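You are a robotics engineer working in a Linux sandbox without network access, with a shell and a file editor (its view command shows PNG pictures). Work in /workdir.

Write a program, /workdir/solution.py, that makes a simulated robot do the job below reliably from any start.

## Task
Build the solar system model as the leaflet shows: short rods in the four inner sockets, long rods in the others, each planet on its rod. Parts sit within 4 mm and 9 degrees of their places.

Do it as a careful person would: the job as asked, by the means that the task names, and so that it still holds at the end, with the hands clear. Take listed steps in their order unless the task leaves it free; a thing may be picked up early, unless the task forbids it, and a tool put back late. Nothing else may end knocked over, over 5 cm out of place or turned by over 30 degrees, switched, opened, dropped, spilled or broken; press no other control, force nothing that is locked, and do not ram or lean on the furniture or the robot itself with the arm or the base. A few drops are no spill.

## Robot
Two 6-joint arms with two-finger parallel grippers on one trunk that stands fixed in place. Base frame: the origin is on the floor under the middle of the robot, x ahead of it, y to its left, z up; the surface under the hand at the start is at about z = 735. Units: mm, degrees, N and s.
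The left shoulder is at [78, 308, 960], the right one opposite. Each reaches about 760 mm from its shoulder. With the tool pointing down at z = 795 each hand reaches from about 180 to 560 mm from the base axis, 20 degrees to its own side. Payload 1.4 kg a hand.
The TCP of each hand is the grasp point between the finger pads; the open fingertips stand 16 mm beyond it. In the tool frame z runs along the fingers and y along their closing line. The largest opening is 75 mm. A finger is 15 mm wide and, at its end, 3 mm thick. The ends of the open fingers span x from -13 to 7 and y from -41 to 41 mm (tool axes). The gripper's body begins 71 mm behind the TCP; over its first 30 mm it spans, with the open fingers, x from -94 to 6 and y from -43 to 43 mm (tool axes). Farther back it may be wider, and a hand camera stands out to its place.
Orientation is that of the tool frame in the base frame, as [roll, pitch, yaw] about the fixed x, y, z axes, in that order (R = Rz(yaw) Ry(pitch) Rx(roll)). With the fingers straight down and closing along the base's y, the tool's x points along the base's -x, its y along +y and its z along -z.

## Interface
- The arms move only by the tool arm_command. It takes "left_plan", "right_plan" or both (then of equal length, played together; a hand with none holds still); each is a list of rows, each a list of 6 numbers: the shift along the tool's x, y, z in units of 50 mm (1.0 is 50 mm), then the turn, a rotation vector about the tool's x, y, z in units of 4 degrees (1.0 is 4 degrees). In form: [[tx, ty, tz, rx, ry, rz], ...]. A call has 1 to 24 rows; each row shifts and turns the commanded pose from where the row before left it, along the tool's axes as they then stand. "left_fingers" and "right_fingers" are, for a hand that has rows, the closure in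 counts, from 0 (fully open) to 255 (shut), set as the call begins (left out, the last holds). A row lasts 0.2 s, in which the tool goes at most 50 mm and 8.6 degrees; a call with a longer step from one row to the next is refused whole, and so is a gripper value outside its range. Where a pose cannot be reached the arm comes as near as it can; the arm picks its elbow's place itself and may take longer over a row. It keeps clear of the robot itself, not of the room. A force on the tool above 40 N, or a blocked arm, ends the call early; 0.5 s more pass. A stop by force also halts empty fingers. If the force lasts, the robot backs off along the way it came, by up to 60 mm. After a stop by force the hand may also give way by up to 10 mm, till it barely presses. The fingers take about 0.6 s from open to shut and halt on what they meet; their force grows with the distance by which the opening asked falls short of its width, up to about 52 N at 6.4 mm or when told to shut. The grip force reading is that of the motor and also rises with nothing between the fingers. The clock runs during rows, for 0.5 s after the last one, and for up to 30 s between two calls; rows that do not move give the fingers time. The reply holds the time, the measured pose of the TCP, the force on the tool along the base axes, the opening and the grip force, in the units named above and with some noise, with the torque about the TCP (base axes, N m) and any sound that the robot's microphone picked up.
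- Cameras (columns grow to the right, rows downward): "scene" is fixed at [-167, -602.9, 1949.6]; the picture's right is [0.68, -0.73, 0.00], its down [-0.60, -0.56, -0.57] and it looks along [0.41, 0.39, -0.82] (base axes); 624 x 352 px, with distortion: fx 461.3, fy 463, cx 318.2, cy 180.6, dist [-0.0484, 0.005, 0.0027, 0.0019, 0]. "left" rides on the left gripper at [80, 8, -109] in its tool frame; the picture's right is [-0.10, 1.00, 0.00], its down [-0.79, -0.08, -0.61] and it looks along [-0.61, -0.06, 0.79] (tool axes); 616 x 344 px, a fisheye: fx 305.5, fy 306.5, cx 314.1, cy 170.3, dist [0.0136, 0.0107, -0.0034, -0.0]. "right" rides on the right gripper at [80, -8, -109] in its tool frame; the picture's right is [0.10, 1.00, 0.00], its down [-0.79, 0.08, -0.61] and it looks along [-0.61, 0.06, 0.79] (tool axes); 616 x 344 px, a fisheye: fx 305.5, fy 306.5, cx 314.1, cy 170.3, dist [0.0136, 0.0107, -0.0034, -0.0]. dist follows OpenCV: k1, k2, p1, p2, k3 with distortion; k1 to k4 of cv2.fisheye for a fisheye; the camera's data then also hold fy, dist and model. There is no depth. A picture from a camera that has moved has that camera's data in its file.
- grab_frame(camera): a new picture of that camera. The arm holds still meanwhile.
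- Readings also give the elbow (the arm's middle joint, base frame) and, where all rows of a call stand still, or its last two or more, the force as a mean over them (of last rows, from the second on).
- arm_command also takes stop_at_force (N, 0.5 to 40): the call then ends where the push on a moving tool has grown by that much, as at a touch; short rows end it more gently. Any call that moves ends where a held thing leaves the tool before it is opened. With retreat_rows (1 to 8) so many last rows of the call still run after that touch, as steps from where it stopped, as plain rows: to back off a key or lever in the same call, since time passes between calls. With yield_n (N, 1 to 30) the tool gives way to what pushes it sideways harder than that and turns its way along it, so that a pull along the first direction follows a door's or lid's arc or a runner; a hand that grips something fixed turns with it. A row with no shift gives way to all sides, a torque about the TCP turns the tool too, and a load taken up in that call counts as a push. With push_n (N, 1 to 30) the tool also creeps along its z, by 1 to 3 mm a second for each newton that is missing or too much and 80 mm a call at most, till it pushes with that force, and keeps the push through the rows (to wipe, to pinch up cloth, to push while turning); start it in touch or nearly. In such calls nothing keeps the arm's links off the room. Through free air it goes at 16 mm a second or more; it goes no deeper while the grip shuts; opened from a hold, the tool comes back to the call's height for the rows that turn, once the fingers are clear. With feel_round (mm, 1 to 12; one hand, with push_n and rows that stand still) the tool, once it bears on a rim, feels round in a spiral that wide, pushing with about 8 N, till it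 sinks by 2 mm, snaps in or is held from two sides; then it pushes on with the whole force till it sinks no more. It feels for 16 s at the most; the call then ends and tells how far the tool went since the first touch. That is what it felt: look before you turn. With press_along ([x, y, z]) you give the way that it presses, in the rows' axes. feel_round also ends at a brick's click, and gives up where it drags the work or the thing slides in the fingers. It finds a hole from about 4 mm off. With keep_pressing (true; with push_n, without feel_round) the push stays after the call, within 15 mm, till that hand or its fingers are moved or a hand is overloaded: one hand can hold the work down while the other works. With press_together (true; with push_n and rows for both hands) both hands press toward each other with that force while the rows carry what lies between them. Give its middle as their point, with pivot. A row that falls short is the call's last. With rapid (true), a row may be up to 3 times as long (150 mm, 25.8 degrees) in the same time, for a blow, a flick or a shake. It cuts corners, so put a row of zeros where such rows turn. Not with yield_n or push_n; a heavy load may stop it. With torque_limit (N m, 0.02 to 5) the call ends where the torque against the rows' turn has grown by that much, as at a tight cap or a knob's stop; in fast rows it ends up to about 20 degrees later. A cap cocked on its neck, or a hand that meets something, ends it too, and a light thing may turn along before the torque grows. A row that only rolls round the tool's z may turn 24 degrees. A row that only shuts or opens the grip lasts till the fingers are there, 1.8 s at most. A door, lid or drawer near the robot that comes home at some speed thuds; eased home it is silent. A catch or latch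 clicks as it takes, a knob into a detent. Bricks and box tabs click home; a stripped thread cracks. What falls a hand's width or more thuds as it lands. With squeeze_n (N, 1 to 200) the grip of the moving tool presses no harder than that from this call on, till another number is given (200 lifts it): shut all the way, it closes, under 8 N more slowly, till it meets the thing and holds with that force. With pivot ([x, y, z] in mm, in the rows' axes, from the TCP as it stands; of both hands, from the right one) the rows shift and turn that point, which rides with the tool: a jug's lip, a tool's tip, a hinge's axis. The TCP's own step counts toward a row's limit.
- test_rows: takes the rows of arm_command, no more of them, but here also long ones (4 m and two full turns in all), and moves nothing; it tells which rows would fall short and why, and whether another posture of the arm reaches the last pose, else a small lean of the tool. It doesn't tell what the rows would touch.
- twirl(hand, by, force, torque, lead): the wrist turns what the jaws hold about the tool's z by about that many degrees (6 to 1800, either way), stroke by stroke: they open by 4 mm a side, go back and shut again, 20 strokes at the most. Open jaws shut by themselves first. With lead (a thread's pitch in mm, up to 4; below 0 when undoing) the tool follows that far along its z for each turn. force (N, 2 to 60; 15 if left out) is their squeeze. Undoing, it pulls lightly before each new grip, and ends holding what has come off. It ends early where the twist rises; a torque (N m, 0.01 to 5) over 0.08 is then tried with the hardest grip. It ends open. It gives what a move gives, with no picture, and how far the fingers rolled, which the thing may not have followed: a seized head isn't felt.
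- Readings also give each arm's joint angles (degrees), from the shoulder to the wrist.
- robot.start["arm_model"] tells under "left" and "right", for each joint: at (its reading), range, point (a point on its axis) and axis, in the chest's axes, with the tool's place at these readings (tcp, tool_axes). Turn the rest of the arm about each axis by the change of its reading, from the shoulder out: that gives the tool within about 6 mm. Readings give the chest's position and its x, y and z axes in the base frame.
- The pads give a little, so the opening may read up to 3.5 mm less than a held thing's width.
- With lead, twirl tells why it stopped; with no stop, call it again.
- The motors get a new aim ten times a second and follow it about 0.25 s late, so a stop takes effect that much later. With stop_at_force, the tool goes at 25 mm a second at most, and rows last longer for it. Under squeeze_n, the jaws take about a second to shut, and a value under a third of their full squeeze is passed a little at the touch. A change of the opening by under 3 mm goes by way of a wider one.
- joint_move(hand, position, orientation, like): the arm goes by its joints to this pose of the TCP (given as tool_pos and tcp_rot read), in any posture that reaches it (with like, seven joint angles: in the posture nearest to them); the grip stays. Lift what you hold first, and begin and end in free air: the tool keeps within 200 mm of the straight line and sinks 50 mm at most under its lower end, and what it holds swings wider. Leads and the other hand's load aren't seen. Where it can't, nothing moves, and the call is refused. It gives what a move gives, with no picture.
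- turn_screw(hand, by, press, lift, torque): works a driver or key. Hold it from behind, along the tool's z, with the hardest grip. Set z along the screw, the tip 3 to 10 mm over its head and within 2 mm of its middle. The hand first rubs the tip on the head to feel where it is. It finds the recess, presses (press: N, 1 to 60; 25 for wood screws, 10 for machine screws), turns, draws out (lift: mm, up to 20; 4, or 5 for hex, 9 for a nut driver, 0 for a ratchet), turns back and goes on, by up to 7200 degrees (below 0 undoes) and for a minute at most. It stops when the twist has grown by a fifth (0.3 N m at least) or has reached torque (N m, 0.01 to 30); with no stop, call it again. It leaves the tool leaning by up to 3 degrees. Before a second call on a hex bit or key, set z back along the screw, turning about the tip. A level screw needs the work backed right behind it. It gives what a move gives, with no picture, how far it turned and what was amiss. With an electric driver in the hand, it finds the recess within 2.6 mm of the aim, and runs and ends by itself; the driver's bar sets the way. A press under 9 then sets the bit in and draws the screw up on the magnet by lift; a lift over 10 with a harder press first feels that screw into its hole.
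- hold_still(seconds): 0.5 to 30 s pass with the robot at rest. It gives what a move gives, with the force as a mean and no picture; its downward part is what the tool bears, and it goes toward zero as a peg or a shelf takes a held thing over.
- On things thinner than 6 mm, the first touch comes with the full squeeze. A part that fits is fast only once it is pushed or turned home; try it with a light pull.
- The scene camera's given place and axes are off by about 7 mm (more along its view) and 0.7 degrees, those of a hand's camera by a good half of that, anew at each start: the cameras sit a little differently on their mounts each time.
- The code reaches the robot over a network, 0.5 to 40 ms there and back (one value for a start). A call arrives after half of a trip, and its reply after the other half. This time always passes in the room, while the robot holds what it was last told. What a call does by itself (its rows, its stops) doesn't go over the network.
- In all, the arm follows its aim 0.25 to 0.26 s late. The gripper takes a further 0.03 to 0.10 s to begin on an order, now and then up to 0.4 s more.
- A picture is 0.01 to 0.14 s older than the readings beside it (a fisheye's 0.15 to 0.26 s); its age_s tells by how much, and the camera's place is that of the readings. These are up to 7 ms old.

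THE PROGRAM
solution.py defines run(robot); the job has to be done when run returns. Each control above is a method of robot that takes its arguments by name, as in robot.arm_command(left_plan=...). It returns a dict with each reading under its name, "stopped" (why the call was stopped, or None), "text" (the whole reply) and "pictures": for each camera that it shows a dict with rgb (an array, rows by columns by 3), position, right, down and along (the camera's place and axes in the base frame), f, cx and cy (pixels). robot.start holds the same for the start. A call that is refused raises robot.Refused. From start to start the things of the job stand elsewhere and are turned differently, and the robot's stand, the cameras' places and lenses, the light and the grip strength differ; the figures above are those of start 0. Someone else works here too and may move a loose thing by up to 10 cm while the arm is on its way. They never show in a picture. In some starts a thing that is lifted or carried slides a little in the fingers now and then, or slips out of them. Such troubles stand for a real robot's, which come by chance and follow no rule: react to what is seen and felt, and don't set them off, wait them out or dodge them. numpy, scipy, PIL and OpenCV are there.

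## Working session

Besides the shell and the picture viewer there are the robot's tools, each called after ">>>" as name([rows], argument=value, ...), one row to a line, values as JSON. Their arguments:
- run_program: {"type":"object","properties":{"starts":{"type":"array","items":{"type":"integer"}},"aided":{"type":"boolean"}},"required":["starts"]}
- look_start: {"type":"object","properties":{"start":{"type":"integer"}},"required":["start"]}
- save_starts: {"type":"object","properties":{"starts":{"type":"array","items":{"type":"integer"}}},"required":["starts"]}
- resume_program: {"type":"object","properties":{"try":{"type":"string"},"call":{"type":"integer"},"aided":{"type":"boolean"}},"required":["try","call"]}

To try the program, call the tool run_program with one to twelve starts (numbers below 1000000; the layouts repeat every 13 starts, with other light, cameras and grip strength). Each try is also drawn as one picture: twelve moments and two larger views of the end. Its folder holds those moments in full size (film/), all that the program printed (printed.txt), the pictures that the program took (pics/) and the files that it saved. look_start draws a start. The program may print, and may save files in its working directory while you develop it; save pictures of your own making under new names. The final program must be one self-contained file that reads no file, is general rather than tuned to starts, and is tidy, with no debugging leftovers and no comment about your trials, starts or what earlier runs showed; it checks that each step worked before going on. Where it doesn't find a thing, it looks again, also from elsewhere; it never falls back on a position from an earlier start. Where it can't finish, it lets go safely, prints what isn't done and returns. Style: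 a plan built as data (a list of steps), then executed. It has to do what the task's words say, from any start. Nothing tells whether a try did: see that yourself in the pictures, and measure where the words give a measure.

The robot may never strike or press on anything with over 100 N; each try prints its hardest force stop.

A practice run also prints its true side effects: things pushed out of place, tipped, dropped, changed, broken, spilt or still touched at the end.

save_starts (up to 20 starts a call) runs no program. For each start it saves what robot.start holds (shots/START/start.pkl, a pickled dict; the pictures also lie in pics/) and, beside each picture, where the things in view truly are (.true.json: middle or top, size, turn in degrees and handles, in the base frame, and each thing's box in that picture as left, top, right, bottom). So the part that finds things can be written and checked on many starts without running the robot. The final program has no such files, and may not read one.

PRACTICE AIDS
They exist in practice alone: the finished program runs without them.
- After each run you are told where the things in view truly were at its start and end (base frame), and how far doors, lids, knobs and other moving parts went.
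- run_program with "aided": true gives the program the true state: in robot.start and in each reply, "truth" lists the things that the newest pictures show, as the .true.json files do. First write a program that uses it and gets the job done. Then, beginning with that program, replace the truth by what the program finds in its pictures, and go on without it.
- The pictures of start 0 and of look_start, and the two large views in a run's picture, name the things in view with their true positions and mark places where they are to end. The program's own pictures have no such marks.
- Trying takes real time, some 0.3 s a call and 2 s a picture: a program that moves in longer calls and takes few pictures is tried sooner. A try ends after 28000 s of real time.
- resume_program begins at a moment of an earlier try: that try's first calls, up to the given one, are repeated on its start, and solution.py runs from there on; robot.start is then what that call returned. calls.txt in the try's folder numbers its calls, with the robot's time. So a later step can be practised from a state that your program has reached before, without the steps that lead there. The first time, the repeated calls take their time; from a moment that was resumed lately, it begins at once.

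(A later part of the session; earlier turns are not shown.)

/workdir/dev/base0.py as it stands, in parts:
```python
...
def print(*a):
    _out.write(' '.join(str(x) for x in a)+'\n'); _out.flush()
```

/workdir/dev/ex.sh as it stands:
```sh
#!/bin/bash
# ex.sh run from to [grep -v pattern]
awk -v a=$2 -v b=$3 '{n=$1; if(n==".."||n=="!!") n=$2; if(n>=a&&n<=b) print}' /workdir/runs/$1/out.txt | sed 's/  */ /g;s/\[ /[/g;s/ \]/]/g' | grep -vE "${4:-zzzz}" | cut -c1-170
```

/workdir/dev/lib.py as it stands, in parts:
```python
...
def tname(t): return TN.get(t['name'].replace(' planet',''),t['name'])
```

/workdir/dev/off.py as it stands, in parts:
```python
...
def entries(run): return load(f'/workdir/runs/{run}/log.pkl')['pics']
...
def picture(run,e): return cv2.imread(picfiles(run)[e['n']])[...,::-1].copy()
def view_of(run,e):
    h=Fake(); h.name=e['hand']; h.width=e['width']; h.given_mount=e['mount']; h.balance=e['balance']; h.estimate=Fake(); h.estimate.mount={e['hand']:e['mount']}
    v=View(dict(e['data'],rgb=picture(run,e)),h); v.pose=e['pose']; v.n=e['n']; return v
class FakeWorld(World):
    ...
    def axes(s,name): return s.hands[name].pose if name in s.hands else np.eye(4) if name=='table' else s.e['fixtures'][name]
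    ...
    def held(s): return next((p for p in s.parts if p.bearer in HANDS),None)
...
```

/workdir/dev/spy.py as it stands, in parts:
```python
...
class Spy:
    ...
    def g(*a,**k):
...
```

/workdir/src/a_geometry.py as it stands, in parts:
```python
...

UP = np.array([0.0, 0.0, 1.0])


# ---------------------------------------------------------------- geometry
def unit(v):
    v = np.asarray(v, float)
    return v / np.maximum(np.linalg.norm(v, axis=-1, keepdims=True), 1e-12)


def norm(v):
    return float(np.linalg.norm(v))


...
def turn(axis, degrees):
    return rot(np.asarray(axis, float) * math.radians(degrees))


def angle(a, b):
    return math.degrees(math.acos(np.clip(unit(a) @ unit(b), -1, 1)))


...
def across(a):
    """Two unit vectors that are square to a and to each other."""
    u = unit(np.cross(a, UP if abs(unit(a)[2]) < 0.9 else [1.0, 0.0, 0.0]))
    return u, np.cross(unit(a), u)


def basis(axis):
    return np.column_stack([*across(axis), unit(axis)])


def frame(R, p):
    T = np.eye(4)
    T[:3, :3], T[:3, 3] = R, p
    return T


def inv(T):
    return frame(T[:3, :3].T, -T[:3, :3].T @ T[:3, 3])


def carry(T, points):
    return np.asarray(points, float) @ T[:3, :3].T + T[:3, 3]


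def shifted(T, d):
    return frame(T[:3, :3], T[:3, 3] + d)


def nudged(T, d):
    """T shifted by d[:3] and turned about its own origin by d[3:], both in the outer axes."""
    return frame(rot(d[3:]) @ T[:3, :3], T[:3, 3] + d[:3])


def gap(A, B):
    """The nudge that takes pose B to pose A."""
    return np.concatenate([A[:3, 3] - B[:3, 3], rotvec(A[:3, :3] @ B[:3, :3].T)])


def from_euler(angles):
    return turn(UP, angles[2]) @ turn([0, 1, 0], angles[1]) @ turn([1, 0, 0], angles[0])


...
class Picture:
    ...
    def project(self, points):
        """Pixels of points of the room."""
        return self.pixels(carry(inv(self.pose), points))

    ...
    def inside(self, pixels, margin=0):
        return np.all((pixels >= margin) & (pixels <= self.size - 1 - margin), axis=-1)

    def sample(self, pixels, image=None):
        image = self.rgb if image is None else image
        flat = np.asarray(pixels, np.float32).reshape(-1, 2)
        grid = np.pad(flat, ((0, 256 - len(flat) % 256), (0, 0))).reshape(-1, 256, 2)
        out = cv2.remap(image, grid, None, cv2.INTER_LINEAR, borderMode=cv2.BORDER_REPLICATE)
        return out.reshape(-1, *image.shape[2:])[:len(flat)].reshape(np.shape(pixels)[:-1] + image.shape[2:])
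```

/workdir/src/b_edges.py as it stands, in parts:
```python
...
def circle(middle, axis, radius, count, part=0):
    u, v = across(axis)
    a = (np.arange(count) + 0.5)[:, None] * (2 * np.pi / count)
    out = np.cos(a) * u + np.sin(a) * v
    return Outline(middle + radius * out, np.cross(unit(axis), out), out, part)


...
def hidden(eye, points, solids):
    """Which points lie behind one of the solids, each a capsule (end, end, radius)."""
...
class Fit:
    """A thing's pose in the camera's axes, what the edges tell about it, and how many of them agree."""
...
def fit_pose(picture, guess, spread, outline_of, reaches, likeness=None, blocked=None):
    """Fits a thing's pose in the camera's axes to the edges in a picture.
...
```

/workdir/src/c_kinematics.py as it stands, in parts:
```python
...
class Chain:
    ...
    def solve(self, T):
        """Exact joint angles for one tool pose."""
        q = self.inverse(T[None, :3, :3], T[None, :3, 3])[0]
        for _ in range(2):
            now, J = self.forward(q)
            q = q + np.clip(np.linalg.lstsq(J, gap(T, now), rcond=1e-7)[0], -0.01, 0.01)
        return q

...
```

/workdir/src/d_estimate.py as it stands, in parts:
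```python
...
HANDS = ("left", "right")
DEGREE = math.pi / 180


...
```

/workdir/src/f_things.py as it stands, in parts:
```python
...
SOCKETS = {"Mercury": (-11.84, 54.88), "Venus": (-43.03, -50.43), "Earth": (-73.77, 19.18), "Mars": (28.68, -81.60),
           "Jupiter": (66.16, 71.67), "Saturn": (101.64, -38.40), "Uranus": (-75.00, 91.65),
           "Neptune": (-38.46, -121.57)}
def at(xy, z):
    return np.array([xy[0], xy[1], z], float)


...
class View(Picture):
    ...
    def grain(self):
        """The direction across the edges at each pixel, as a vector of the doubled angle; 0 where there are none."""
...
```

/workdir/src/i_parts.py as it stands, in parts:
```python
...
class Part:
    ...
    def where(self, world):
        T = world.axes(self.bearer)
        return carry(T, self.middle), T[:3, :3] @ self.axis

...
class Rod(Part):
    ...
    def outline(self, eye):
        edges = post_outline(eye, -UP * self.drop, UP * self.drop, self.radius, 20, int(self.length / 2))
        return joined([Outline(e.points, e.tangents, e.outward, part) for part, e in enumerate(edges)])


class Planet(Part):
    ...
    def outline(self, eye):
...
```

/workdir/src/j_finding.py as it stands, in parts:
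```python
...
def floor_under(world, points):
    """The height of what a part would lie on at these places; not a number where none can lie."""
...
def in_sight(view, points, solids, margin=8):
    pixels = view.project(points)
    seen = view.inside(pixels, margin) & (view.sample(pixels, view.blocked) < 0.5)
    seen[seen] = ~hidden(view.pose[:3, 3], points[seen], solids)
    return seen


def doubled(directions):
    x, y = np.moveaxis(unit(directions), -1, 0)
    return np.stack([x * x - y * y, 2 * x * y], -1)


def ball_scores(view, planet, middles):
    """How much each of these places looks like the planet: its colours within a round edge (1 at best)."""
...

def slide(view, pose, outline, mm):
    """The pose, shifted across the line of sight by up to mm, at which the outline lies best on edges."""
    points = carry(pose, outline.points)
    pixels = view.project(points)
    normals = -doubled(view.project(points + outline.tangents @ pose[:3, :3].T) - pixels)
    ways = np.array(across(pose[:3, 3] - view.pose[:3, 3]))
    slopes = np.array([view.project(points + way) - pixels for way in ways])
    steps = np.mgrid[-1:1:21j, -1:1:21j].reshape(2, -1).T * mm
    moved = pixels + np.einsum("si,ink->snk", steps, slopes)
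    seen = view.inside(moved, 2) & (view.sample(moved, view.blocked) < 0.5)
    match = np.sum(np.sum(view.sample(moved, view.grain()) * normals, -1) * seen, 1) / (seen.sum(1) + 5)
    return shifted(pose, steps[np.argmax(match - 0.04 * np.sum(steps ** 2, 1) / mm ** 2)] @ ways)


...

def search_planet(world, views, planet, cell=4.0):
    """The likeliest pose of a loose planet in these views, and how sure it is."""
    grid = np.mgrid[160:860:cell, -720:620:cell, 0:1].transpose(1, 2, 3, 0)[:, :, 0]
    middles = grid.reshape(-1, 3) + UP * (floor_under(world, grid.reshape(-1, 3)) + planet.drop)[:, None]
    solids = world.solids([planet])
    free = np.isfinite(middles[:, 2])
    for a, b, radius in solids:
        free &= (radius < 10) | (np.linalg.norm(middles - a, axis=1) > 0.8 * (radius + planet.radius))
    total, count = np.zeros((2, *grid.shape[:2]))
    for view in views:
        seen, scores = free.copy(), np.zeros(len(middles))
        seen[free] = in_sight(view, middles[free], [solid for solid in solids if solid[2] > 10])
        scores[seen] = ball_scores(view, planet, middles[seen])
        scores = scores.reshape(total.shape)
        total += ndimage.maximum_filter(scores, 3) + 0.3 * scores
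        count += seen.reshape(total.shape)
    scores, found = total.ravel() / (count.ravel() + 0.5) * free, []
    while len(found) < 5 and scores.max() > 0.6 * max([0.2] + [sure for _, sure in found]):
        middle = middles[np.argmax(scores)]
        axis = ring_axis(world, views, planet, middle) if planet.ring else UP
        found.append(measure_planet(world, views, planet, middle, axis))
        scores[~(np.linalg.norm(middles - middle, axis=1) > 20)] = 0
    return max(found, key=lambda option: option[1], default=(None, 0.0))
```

View /workdir/v/a.png

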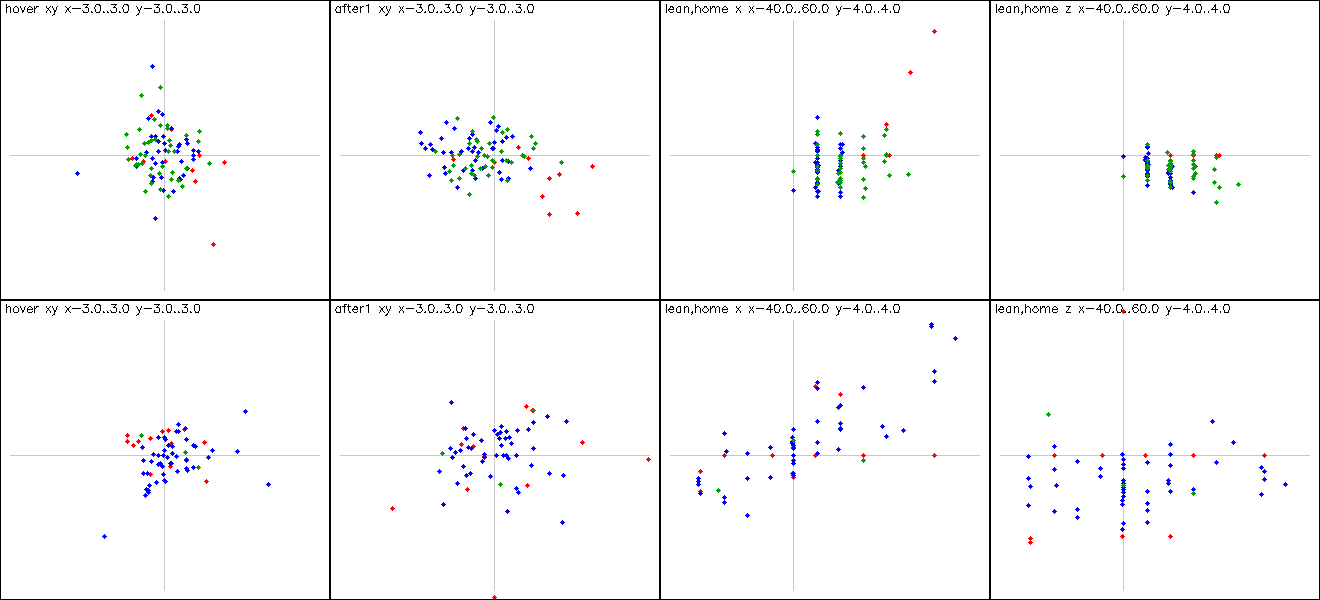

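```bash
cd /workdir; python3 - <<'EOF'
s=open('src/j_finding.py').read()
a=s.index('def slide'); b=s.index('def search_planet')
s=s[:a]+'''def slide(view, pose, outline, spread):
    """The pose, shifted across the line of sight as far as its spread allows, at which the outline lies on edges."""
    points = carry(pose, outline.points)
    pixels = view.project(points)
    normals = -doubled(view.project(points + outline.tangents @ pose[:3, :3].T) - pixels)
    ways = np.array(across(pose[:3, 3] - view.pose[:3, 3]))
    variances, directions = np.linalg.eigh(ways @ spread[:3, :3] @ ways.T)
    ways = (directions * np.sqrt(variances)).T @ ways
    slopes = np.array([view.project(points + way) - pixels for way in ways])
    steps = np.mgrid[-2:2:23j, -2:2:23j].reshape(2, -1).T
    moved = pixels + np.einsum("si,ink->snk", steps, slopes)
    seen = view.inside(moved, 2) & (view.sample(moved, view.blocked) < 0.5)
    match = np.sum(np.sum(view.sample(moved, view.grain()) * normals, -1) * seen, 1) / (seen.sum(1) + 5)
    return shifted(pose, steps[np.argmax(match - 0.01 * np.sum(steps ** 2, 1))] @ ways)


def fit_part(world, view, part, pose, spread, outline=None):
    """Fits a part's outline to a picture. The poses, the fit's too, and the spread are in the room's axes."""
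    solids = [(carry(inv(pose), a), carry(inv(pose), b), radius) for a, b, radius in world.solids([part])]

    def outline_of(eye):
        edges = (outline or part.outline)(eye)
        return edges[~hidden(eye, edges.points, solids)]

    guess = slide(view, pose, outline_of(carry(inv(pose), view.pose[:3, 3])), spread)
    R = np.kron(np.eye(2), view.pose[:3, :3])
    reaches = (5, 3, 2, 2) if np.trace(spread[3:, 3:]) > 0.01 else (3, 2, 2)
    fit = fit_pose(view, inv(view.pose) @ guess, R.T @ spread @ R, outline_of, reaches, None, view.blocked)
    return Fit(view.pose @ fit.pose, fit.seen, fit.parts, R @ fit.information @ R.T, R @ fit.pull)


def agreed(fits, pose, spread, slack):
    """The pose on which a guess and fits agree; slack is how far the fits may be off as a whole, in mm."""
    information, pull = np.linalg.inv(spread), np.zeros(6)
    for fit in fits:
        soften = np.linalg.inv(np.eye(6) + fit.information @ spread_of(slack, 0.3 * slack))
        information = information + soften @ fit.information
        pull += soften @ (fit.pull + fit.information @ gap(fit.pose, pose))
    return nudged(pose, np.linalg.solve(information, pull))


def measure_planet(world, views, planet, middle, axis=UP):
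    """A planet's pose near this place by its edges, and how sure it is that the planet is there (1 at best)."""
    solids, degrees = world.solids([planet]), 6.0 if planet.ring else 0.1
    views = [view for view in views if in_sight(view, middle[None], solids)[0]]
    pose, fits, scores = frame(basis(axis), middle), [], []
    for view in views:
        fit = fit_part(world, view, planet, pose, spread_of((4, 4, 3), degrees))
        scores.append(ball_scores(view, planet, fit.pose[None, :3, 3])[0] * min(fit.share / 0.7, 1))
        if scores[-1] > 0.15:
            fits.append(fit)
    return agreed(fits, pose, spread_of((6, 6, 1.5), degrees), 1.0), sum(scores) / (len(scores) + 0.3)


def ring_axis(world, views, planet, middle):
    """The axis of a ringed planet that lies here, pointing upward."""
    solids = world.solids([planet])
    views = sorted((view for view in views if in_sight(view, middle[None], solids)[0]),
                   key=lambda view: norm(view.pose[:3, 3] - middle))[:4]

    def tried(axis):
        pose = frame(basis(axis), middle)
        for mm, degrees in ((4, 8.0), (2, 1.0)):
            fits = [fit_part(world, view, planet, pose, spread_of(mm, degrees)) for view in views]
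            pose = agreed(fits, pose, spread_of(4, 2 * degrees), 1.0)
        return sum(fit.share for fit in fits) * (1 - angle(pose[:3, 2], UP) / 800), pose[:3, 2]

    leaning = [turn(way, tilt) @ UP for tilt, count in ((20, 6), (38, 12))
               for way in circle(np.zeros(3), UP, 1, count).points]
    return max(map(tried, [UP] + leaning), key=lambda option: option[0])[1]


'''+s[b:]
open('src/j_finding.py','w').write(s)
s=open('src/a_geometry.py').read()
s=s.replace('''def from_euler''','''def spread_of(mm, degrees, axes=np.eye(3)):
    """The covariance of a nudge that is about this large along and about the given axes."""
    sizes = np.concatenate([np.broadcast_to(mm, 3), np.broadcast_to(degrees, 3) * DEGREE])
    root = np.kron(np.eye(2), axes) * sizes
    return root @ root.T


def from_euler''').replace('UP = np.array([0.0, 0.0, 1.0])\n','UP = np.array([0.0, 0.0, 1.0])\nDEGREE = math.pi / 180\n')
open('src/a_geometry.py','w').write(s)
s=open('src/d_estimate.py').read().replace('DEGREE = math.pi / 180\n','');open('src/d_estimate.py','w').write(s)
EOF
cd dev; cat > o3.py <<'EOF'
from off import *
rows=[]
for run in sorted(glob.glob('/workdir/runs/016_*')):
    run=os.path.basename(run); E=entries(run); grasped=None; cnt=0
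    for i,e in enumerate(E):
        W=FakeWorld(e); p=W.held(); T=e['tools'][e['hand']]
        if e['tag']=='watch' and E[i-1]['tag']=='pick' and isinstance(p,Planet):
            W0=FakeWorld(E[i-1]); m0,a0=W0.planets[p.name].where(W0); T0=E[i-1]['tools'][e['hand']]; g=carry(inv(T0),m0); g[1]=0; cnt=0
            fl=floor_under(W0,m0[None])[0]; dz=m0[2]-fl-p.drop
        if e['tag']!='watch' or not isinstance(p,Planet): continue
        t=[t for t in e['truth'] if tname(t)==p.name]; place=carry(e['fixtures']['base'],at(SOCKETS[p.name],0)); m,a=p.where(W)
        if not t or t[0]['tilt']>12 or norm((m-place)[:2])>6 or cnt>=4: continue
        c=np.array(t[0]['centre']); rods=[r for r in e['truth'] if 'rod' in r['name'] and norm((np.array(r['centre'])-c)[:2])<14]
        if not rods or c[2]-p.drop<rods[0]['foot_top_z'][1]+1: continue
        true=place*[1,1,0]+(c-np.array(rods[0]['centre']))*[1,1,0]+UP*(c[2]-(p.radius-p.drop)/2)
        v=view_of(run,e); pose=frame(basis(a),carry(T,g)); f=fit_part(W,v,p,pose,spread_of((4,.15,4),3 if p.ring else .1,T[:3,:3])); cnt+=1
        ray=unit(m-v.pose[:3,3]); ac=unit(np.cross(T[:3,1],ray)); d=f.pose[:3,3]-true; d0=carry(T,g)-true; side=unit(T[:3,1]*[1,1,0]); ah=np.cross(side,UP)
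        rows.append((p.name,run[-2:],f.share,d@ray,d@ac,d@side,d0@ah,d0[2],dz,(m-true)@ah,(m-true)@side,d@ah,d[2],norm(m-v.pose[:3,3]),p.radius))
pickle.dump(rows,open('o3.pkl','wb'))
print('share, fit along, across, side | grasped ahead, z, dz | online ahead, side | fit ahead, z')
for n in SOCKETS:
    A=np.array([r[2:] for r in rows if r[0]==n]); 
    if len(A): print(n[:3],len(A),np.median(A[:,:11],0),'sd',A[:,:11].std(0).round(1), 'r->',round(A[0,-1]*(1-np.median(A[:,1])/A[:,-2].mean()),2))
print([(r[0][:3],r[1],round(r[2],2),round(r[3],1),round(r[4],1)) for r in rows if r[2]<.55 or abs(r[4])>1.8])
EOF
python3 o3.py
```

```text
share, fit along, across, side | grasped ahead, z, dz | online ahead, side | fit ahead, z
Mer 42 [ 0.91 -0.32 -0.02 -0.09 -0.55 -0.26 -0.08 -0.04 -0.08 -0.22  0.1 ] sd [0.1 2.7 0.4 0.5 1.8 2.  3.4 1.8 0.8 1.8 2. ] r-> 12.03
Ven 29 [ 0.9  -1.    0.38 -0.03 -0.24 -1.18 -0.75 -0.42  0.05 -0.96  0.39] sd [0.1 2.4 0.5 0.6 2.  2.4 1.8 2.  0.7 1.7 1.8] r-> 15.61
Ear 43 [ 0.93 -0.42  0.04  0.03  0.42 -0.96 -0.85  0.12  0.04 -0.18  0.3 ] sd [0.1 1.3 0.5 0.4 0.9 1.1 1.  0.9 0.5 0.8 1.2] r-> 16.05
Mar 30 [ 0.98  0.38  0.16  0.15  0.28 -2.41 -1.91  0.55  0.13  0.02 -0.58] sd [0.  0.6 0.5 0.4 0.9 0.6 0.5 0.7 0.4 0.6 0.6] r-> 13.46
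Jup 14 [ 0.92  1.05  0.03 -0.14  0.03 -1.43 -0.68  0.43 -0.12  0.72 -0.82] sd [0.1 2.  0.3 0.4 2.4 1.1 1.7 1.9 0.4 1.7 1.1] r-> 24.81
Sat 22 [ 0.88  0.13  0.29  0.29 -0.05 -0.66 -1.03  0.12  0.28  0.28 -0.16] sd [0.1 0.7 0.6 0.6 0.9 0.6 0.8 0.6 0.6 0.7 0.7] r-> 19.98
Ura 29 [ 0.95 -0.44 -0.06  0.27  0.32 -1.25 -1.27  0.4   0.22  0.25  0.24] sd [0.  0.7 1.  0.4 0.8 0.8 0.6 0.9 0.4 0.9 0.8] r-> 18.56
[('Ura', '38', 0.95, np.float64(-2.0), np.float64(-1.9)), ('Ura', '38', 0.85, np.float64(-2.0), np.float64(-1.8))]
```

```bash
cd /workdir; for s in 26 27 28 29 30 31 32 34 35 36 37 38; do awk -v s=$s '/=====/{if(p!="")print s,p; p=$4" "$5} /PICK/{p=""} END{if(p!="")print s,p}' runs/016_start$s/out.txt; done | tr '\n' ';'; echo; grep "measure Venus 7" runs/016_start28/out.txt | sed 's/  */ /g'; dev/ex.sh 016_start27 157 165 "fit" | sed 's/ z \[.*//'; cat dev/k1.py | head -20
```

```text
26 mount_planet Jupiter;26 mount_planet Neptune;28 mount_planet Venus;29 mount_planet Saturn;30 mount_planet Mars;30 mount_planet Saturn;30 mount_planet Neptune;36 mount_planet Neptune;37 mount_planet Neptune;38 mount_planet Mars;
 16 29 measure Venus 7 [ 646.6 -235.42 747. ] moved [-1.4 0.58 -1.83] tilt 0 sure 0.30 
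 16 29 measure Venus 7 [421.05 390.39 749.86] moved [1.05 2.39 1.03] tilt 0 sure 0.18 
 16 29 measure Venus 7 [546.91 366.13 751.95] moved [-1.09 -1.87 3.12] tilt 0 sure 0.22 
 16 29 measure Venus 7 [386.67 215.87 747.52] moved [ 2.67 -0.13 -1.31] tilt 0 sure 0.21 
 16 29 measure Venus 7 [ 571.87 -315.6 749.54] moved [-0.13 0.4 0.71] tilt 0 sure 0.19 
 157 279 ===== mount_planet Venus
 157 279 PICK Venus right cost 1.4 open 47.0 pitch 45 [678. -144. 749.] table
 159 286 travel right [643. -151. 785.] err [1.73 0.92 1.89]
 160 286 measure Venus 1 [678.09 -144.49 749.03] moved [0. 0. 0.] tilt 0 sure 0.08 true [678.0, -149.0, 750.0] tilt 0
 160 286 TROUBLE in pick Venus is not where it was
 162 289 line err [-3.49 -0.98 -8.66] F [-0.3 0.2 -1.8]
 !! 164 stopped in row 3 (right hand): the force on the tool passed its limit at 40 N (the readings are from after the stop); the commanded pose is now the measured one
 !! 165 stopped in row 4 (right hand): the force on the tool passed its limit at 40 N (the readings are from after the stop); the commanded pose is now the measured one
 165 295 TROUBLE in travel the arm does not get there
 165 295 ===== mount_planet Earth
 165 295 PICK Earth right cost 2.2 open 48.0 pitch 21 [340. -187. 757.] table
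from lib import *
import re
for st in (0,5):
    L=load(f'runs/005_start{st}/log.pkl'); s=L['start']
    ch={h:Chain(s['arm_model'][h],np.array([0,0,960.])) for h in('left','right')}
    for run,f in(('004','printed.txt'),):
      L=load(f'runs/{run}_start{st}/log.pkl')
      lines={}
      for l in open(f'runs/{run}_start{st}/{f}'):
        m=re.match(r'([\d.]+) (left|right) \[(.*?)\] err \[(.*?)\] \[(.*?)\]',l)
        if m: lines[float(m[1])]=np.concatenate([np.array(m[4].split(),float),np.radians(np.array(m[5].split(),float))])
      prev=None
      for e in L['log']:
        h=e['hand'];r=e['read']; q=np.radians(np.array(r[h+'_joint angles'])[JOINTS]); c=ch[h]
        T=frame(from_euler(r[h+'_tcp_rot']),r[h+'_tool_pos'])
        qi,room=c.inverse(T[None,:3,:3],T[None,:3,3])
        qs=c.solve(T); qc=c.solve(nudged(T,-lines[r['time']]))
        if prev is not None and (h=='right')==(st==0): print(h[0],e['tag'][:1] or ' ',np.abs(np.degrees(qi[0]-q)).max().round(1),'lag',np.degrees(qc-qs),'move',np.degrees(qs-prev).round(1))
        prev=qs
```

```bash
cd /workdir; wc -l src/*.py dev/*.py dev/*.sh; cat src/a_geometry.py src/b_edges.py
```

```text
   169 src/a_geometry.py
   167 src/b_edges.py
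   102 src/c_kinematics.py
   120 src/d_estimate.py
    54 src/e_hand_shape.py
   176 src/f_things.py
   101 src/g_world.py
   147 src/h_hand.py
   104 src/i_parts.py
   139 src/j_finding.py
   164 src/l_planning.py
   181 src/m_job.py
    39 dev/base0.py
    13 dev/c1.py
    63 dev/common.py
    21 dev/d1.py
    37 dev/d2.py
    16 dev/d3.py
    13 dev/f1.py
    68 dev/f2.py
    28 dev/g1.py
    15 dev/g2.py
     6 dev/hook.py
    12 dev/j1.py
     6 dev/j2.py
    22 dev/j3.py
    19 dev/k1.py
    28 dev/lib.py
    13 dev/m1.py
    79 dev/m2.py
    38 dev/m3.py
    29 dev/m4.py
    57 dev/m5.py
    12 dev/m6.py
     5 dev/o1.py
     9 dev/o2.py
    24 dev/o3.py
    30 dev/off.py
    11 dev/ov.py
    26 dev/p10.py
    20 dev/p11.py
    25 dev/p2.py
    27 dev/p3.py
    26 dev/p4.py
    22 dev/p5.py
    23 dev/p6.py
    41 dev/p7.py
    17 dev/p8.py
    18 dev/p9.py
    32 dev/r1.py
    70 dev/r2.py
    41 dev/s1.py
    15 dev/s2.py
    24 dev/s3.py
    60 dev/spy.py
    15 dev/st1.py
    20 dev/st2.py
     9 dev/t1.py
    14 dev/t2.py
    10 dev/t3.py
    18 dev/v1.py
    14 dev/v2.py
    24 dev/v3.py
    11 dev/v4.py
    15 dev/v5.py
     5 dev/build.sh
     3 dev/ex.sh
  2982 total
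"""Builds the solar system model: rods into the sockets of the base, then each planet on its rod."""
import itertools
import math

import cv2
import numpy as np
from scipy import ndimage

UP = np.array([0.0, 0.0, 1.0])
DEGREE = math.pi / 180


# ---------------------------------------------------------------- geometry

def unit(v):
    v = np.asarray(v, float)
    return v / np.maximum(np.linalg.norm(v, axis=-1, keepdims=True), 1e-12)


def norm(v):
    return float(np.linalg.norm(v))


def rot(v):
    """Rotation matrix of a rotation vector."""
    return cv2.Rodrigues(np.asarray(v, float))[0]


def rotvec(R):
    v = 0.5 * np.array([R[2, 1] - R[1, 2], R[0, 2] - R[2, 0], R[1, 0] - R[0, 1]])
    s, c = norm(v), 0.5 * (np.trace(R) - 1)
    if s > 1e-3 or c > 0:
        return v * (math.atan2(s, c) / s if s > 1e-12 else 1.0)
    return cv2.Rodrigues(R)[0].ravel()


def turn(axis, degrees):
    return rot(np.asarray(axis, float) * math.radians(degrees))


def angle(a, b):
    return math.degrees(math.acos(np.clip(unit(a) @ unit(b), -1, 1)))


def swing(a, b):
    """The smallest rotation that takes direction a to direction b."""
    return turn(unit(np.cross(a, b)), angle(a, b))


def across(a):
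    """Two unit vectors that are square to a and to each other."""
    u = unit(np.cross(a, UP if abs(unit(a)[2]) < 0.9 else [1.0, 0.0, 0.0]))
    return u, np.cross(unit(a), u)


def basis(axis):
    return np.column_stack([*across(axis), unit(axis)])


def frame(R, p):
    T = np.eye(4)
    T[:3, :3], T[:3, 3] = R, p
    return T


def inv(T):
    return frame(T[:3, :3].T, -T[:3, :3].T @ T[:3, 3])


def carry(T, points):
    return np.asarray(points, float) @ T[:3, :3].T + T[:3, 3]


def shifted(T, d):
    return frame(T[:3, :3], T[:3, 3] + d)


def nudged(T, d):
    """T shifted by d[:3] and turned about its own origin by d[3:], both in the outer axes."""
    return frame(rot(d[3:]) @ T[:3, :3], T[:3, 3] + d[:3])


def gap(A, B):
    """The nudge that takes pose B to pose A."""
    return np.concatenate([A[:3, 3] - B[:3, 3], rotvec(A[:3, :3] @ B[:3, :3].T)])


def spread_of(mm, degrees, axes=np.eye(3)):
    """The covariance of a nudge that is about this large along and about the given axes."""
    sizes = np.concatenate([np.broadcast_to(mm, 3), np.broadcast_to(degrees, 3) * DEGREE])
    root = np.kron(np.eye(2), axes) * sizes
    return root @ root.T


def from_euler(angles):
    return turn(UP, angles[2]) @ turn([0, 1, 0], angles[1]) @ turn([1, 0, 0], angles[0])


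def aimed(yaw, pitch, roll=0.0):
    """Tool axes: fingers down, leaned forward by pitch towards the heading yaw, rolled about the fingers."""
    return turn(UP, yaw) @ turn([0, 1, 0], -pitch) @ np.diag([-1.0, 1.0, -1.0]) @ turn(UP, roll)


class Picture:
    """A camera picture with its lens; points and rays are in the camera's axes."""

    def __init__(self, data):
        self.rgb = np.asarray(data["rgb"], np.float32)
        self.size = np.array(self.rgb.shape[1::-1])
        self.focal = np.array([data["f"], data.get("fy", data["f"])], float)
        self.middle = np.array([data["cx"], data["cy"]], float)
        self.dist = np.asarray(data.get("dist", np.zeros(5)), float)
        self.fisheye = data.get("model") == "fisheye"
        u, _, vt = np.linalg.svd(np.column_stack([data["right"], data["down"], data["along"]]))
        self.given = frame(u @ vt, data["position"])
        self.pose = self.given

    def _bend(self, theta):
        k, t = self.dist, theta * theta
        return theta * (1 + t * (k[0] + t * (k[1] + t * (k[2] + t * k[3]))))

    def _distort(self, xy):
        k1, k2, p1, p2, k3 = self.dist[:5]
        x, y = xy[..., 0], xy[..., 1]
        r2 = np.minimum(x * x + y * y, 2.0)
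        radial = 1 + r2 * (k1 + r2 * (k2 + r2 * k3))
        return np.stack([x * radial + 2 * p1 * x * y + p2 * (r2 + 2 * x * x),
                         y * radial + p1 * (r2 + 2 * y * y) + 2 * p2 * x * y], -1)

    def pixels(self, points):
        P = np.asarray(points, float)
        if self.fisheye:
            r = np.maximum(np.hypot(P[..., 0], P[..., 1]), 1e-9)
            xy = P[..., :2] * (self._bend(np.minimum(np.arctan2(r, P[..., 2]), 1.6)) / r)[..., None]
        else:
            xy = self._distort(P[..., :2] / np.maximum(P[..., 2:], 1e-3))
        return xy * self.focal + self.middle

    def rays(self, pixels):
        seen = (np.asarray(pixels, float) - self.middle) / self.focal
        if self.fisheye:
            r = np.maximum(np.linalg.norm(seen, axis=-1), 1e-9)
            theta = r.copy()
            for _ in range(8):
                theta = theta + 0.9 * (r - self._bend(theta))
            return np.concatenate([seen * (np.sin(theta) / r)[..., None], np.cos(theta)[..., None]], -1)
        xy = seen.copy()
        for _ in range(8):
            xy = xy + seen - self._distort(xy)
        return unit(np.concatenate([xy, np.ones_like(xy[..., :1])], -1))

    def project(self, points):
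        """Pixels of points of the room."""
        return self.pixels(carry(inv(self.pose), points))

    def on_plane(self, pixels, z):
        """Where the rays of these pixels meet the level plane at height z."""
        d = self.rays(pixels) @ self.pose[:3, :3].T
        return self.pose[:3, 3] + d * ((z - self.pose[2, 3]) / np.minimum(d[..., 2:], -1e-3))

    def inside(self, pixels, margin=0):
        return np.all((pixels >= margin) & (pixels <= self.size - 1 - margin), axis=-1)

    def sample(self, pixels, image=None):
        image = self.rgb if image is None else image
        flat = np.asarray(pixels, np.float32).reshape(-1, 2)
        grid = np.pad(flat, ((0, 256 - len(flat) % 256), (0, 0))).reshape(-1, 256, 2)
        out = cv2.remap(image, grid, None, cv2.INTER_LINEAR, borderMode=cv2.BORDER_REPLICATE)
        return out.reshape(-1, *image.shape[2:])[:len(flat)].reshape(np.shape(pixels)[:-1] + image.shape[2:])


# ---------------------------------------------------------------- outlines and edges

class Outline:
    """Points on the visible outline of a thing, each with its tangent and its outward direction."""

    def __init__(self, points, tangents, outward, part=0):
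        self.points = np.asarray(points, float).reshape(-1, 3)
        self.tangents = np.broadcast_to(tangents, self.points.shape)
        self.outward = np.broadcast_to(outward, self.points.shape)
        self.part = np.broadcast_to(part, len(self.points))

    def __len__(self):
        return len(self.points)

    def __getitem__(self, keep):
        return Outline(self.points[keep], self.tangents[keep], self.outward[keep], self.part[keep])

    def flipped(self):
        return Outline(self.points, self.tangents, -self.outward, self.part)


def joined(outlines):
    return Outline(*(np.concatenate([getattr(o, name) for o in outlines])
                     for name in ("points", "tangents", "outward", "part")))


def circle(middle, axis, radius, count, part=0):
    u, v = across(axis)
    a = (np.arange(count) + 0.5)[:, None] * (2 * np.pi / count)
    out = np.cos(a) * u + np.sin(a) * v
    return Outline(middle + radius * out, np.cross(unit(axis), out), out, part)


def segment(a, b, outward, count, part=0):
    a, b = np.asarray(a, float), np.asarray(b, float)
    s = (np.arange(count) + 0.5)[:, None] / count
    return Outline(a + s * (b - a), unit(b - a), unit(outward), part)


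def ball_outline(eye, middle, radius, count, part=0):
    sight = np.asarray(eye) - middle
    k = min(radius / norm(sight), 0.99)
    return circle(middle + unit(sight) * radius * k, sight, radius * math.sqrt(1 - k * k), count, part)


def post_outline(eye, foot, top, radius, round_count, side_count, part=0):
    """The outline of a cylinder, as its foot's arc, its two sides and its top's arc."""
    foot, top = np.asarray(foot, float), np.asarray(top, float)
    axis = unit(top - foot)
    sight = eye - foot
    flat = sight - axis * (sight @ axis)
    k = min(radius / max(norm(flat), 1e-6), 1.0)
    arcs = []
    for end, way in ((foot, -axis), (top, axis)):
        ring = circle(end, axis, radius, round_count, part)
        near = ring.outward @ unit(flat) > k
        arcs.append(ring[~near if (eye - end) @ way > 0 else near])
    sides = []
    for sign in (1, -1):
        out = k * unit(flat) + sign * math.sqrt(1 - k * k) * np.cross(axis, unit(flat))
        sides.append(segment(foot + radius * out, top + radius * out, out, side_count if k < 1 else 0, part))
    return arcs[0], joined(sides), arcs[1]


def hidden(eye, points, solids):
    """Which points lie behind one of the solids, each a capsule (end, end, radius)."""
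    mask = np.zeros(len(points), bool)
    length = np.linalg.norm(points - eye, axis=1)
    d = (points - eye) / length[:, None]
    for a, b, radius in solids:
        e, w = b - a, a - eye
        de, dw = d @ e, d @ w
        s = np.clip((de * dw - e @ w) / np.maximum(e @ e - de * de, 1e-6), 0, 1)
        t = np.clip(dw + s * de, 0, length)
        mask |= np.linalg.norm(w + s[:, None] * e - t[:, None] * d, axis=1) < radius
    return mask


def find_edges(picture, to_camera, outline, reach, likeness=None, blocked=None):
    """Looks along the normal of each outline point for the edge in the picture.

    likeness is an image that is 1 inside the outline and 0 outside. Returns the outline points that
    found an edge, the edges' pixels, their normals, and how many points were in view.
    """
    P = carry(to_camera, outline.points)
    R = to_camera[:3, :3]
    at = picture.pixels(P)
    along = unit(picture.pixels(P + 0.2 * outline.tangents @ R.T) - at)
    normal = np.stack([-along[:, 1], along[:, 0]], 1)
    side = np.sum(normal * (picture.pixels(P + 0.2 * outline.outward @ R.T) - at), 1)
    normal *= np.where(side < 0, -1, 1)[:, None]
    keep = picture.inside(at, 3) & (P[:, 2] > 5)
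    if blocked is not None and len(at):
        keep &= picture.sample(at, blocked) < 0.5
    outline, at, along, normal = outline[keep], at[keep], along[keep], normal[keep]
    if not len(at):
        return outline, at, normal, 0
    s = np.arange(-reach - 3, reach + 3.01, 0.5)
    line = at[:, None] + s[None, :, None] * normal[:, None]
    colours = sum(picture.sample(line + k * along[:, None]) for k in (-0.8, 0, 0.8)) / 3
    slope = np.linalg.norm(ndimage.gaussian_filter1d(colours, 1.4, axis=1, order=1), axis=2) * 2
    score = slope / (slope + 6.0)
    if likeness is not None:
        like = ndimage.uniform_filter1d(picture.sample(line, likeness), 3, axis=1)
        score = score * np.clip(np.roll(like, 5, 1) - np.roll(like, -5, 1), 0, 1)
    peak = (slope >= np.roll(slope, 1, 1)) & (slope > np.roll(slope, -1, 1)) & (np.abs(s) <= reach)
    score = score * peak * picture.inside(line, 2)
    if blocked is not None:
        score = score * (picture.sample(line, blocked) < 0.5)
    best = np.argmax(score * np.exp(-0.5 * (s / (1.2 * reach)) ** 2), 1).clip(1, len(s) - 2)
    n = np.arange(len(at))
    a, b, c = slope[n, best - 1], slope[n, best], slope[n, best + 1]
    offset = s[best] + 0.25 * (c - a) / np.maximum(2 * b - a - c, 1e-6)
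    good = score[n, best] > 0.15
    return outline[good], (at + offset[:, None] * normal)[good], normal[good], len(at)


def pixel_slopes(picture, P, normals):
    """How far each point's image moves along its normal as the point moves in the camera's axes."""
    at = picture.pixels(P)
    return np.stack([np.sum((picture.pixels(P + 0.05 * e) - at) * normals, 1) / 0.05 for e in np.eye(3)], 1)


class Fit:
    """A thing's pose in the camera's axes, what the edges tell about it, and how many of them agree."""

    def __init__(self, pose, seen=0, parts=(), information=None, pull=None):
        self.pose, self.seen, self.parts = pose, seen, np.asarray(parts, int)
        self.information = np.zeros((6, 6)) if information is None else information
        self.pull = np.zeros(6) if pull is None else pull
        self.hits = len(self.parts)
        self.share = self.hits / max(seen, 1)


def fit_pose(picture, guess, spread, outline_of, reaches, likeness=None, blocked=None):
    """Fits a thing's pose in the camera's axes to the edges in a picture.

    spread is the covariance of the guess (as a nudge), outline_of gives the thing's outline for an
    eye in the thing's own axes, and reaches are the search distances of the rounds, in pixels.
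    """
    pose, prior = guess, np.linalg.inv(spread)
    fit = Fit(pose)
    for reach in reaches:
        found, pixels, normals, seen = find_edges(picture, pose, outline_of(inv(pose)[:3, 3]), reach,
                                                  likeness, blocked)
        if len(found) < 4:
            return Fit(pose, seen)
        width = max(0.7, reach / 2)
        for scale in (2 * width, width, width, width):
            P = carry(pose, found.points)
            miss = np.sum((pixels - picture.pixels(P)) * normals, 1)
            slopes = pixel_slopes(picture, P, normals)
            J = np.hstack([slopes, np.cross(P - pose[:3, 3], slopes)])
            w = (1 + (miss / scale) ** 2) ** -2 / scale ** 2
            information, pull = J.T @ (J * w[:, None]), J.T @ (w * miss)
            step = np.linalg.solve(information + prior, pull + prior @ gap(guess, pose))
            pose = nudged(pose, step)
        fit = Fit(pose, seen, found.part[np.abs(miss) < 1.0], information, pull - information @ step)
    return fit


def chroma(rgb):
    """Colour without its brightness."""
    logs = np.log(np.asarray(rgb, np.float32) + 6.0)
    return np.stack([logs[..., 0] - logs[..., 2], logs[..., 1] - 0.5 * (logs[..., 0] + logs[..., 2])], -1)
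```

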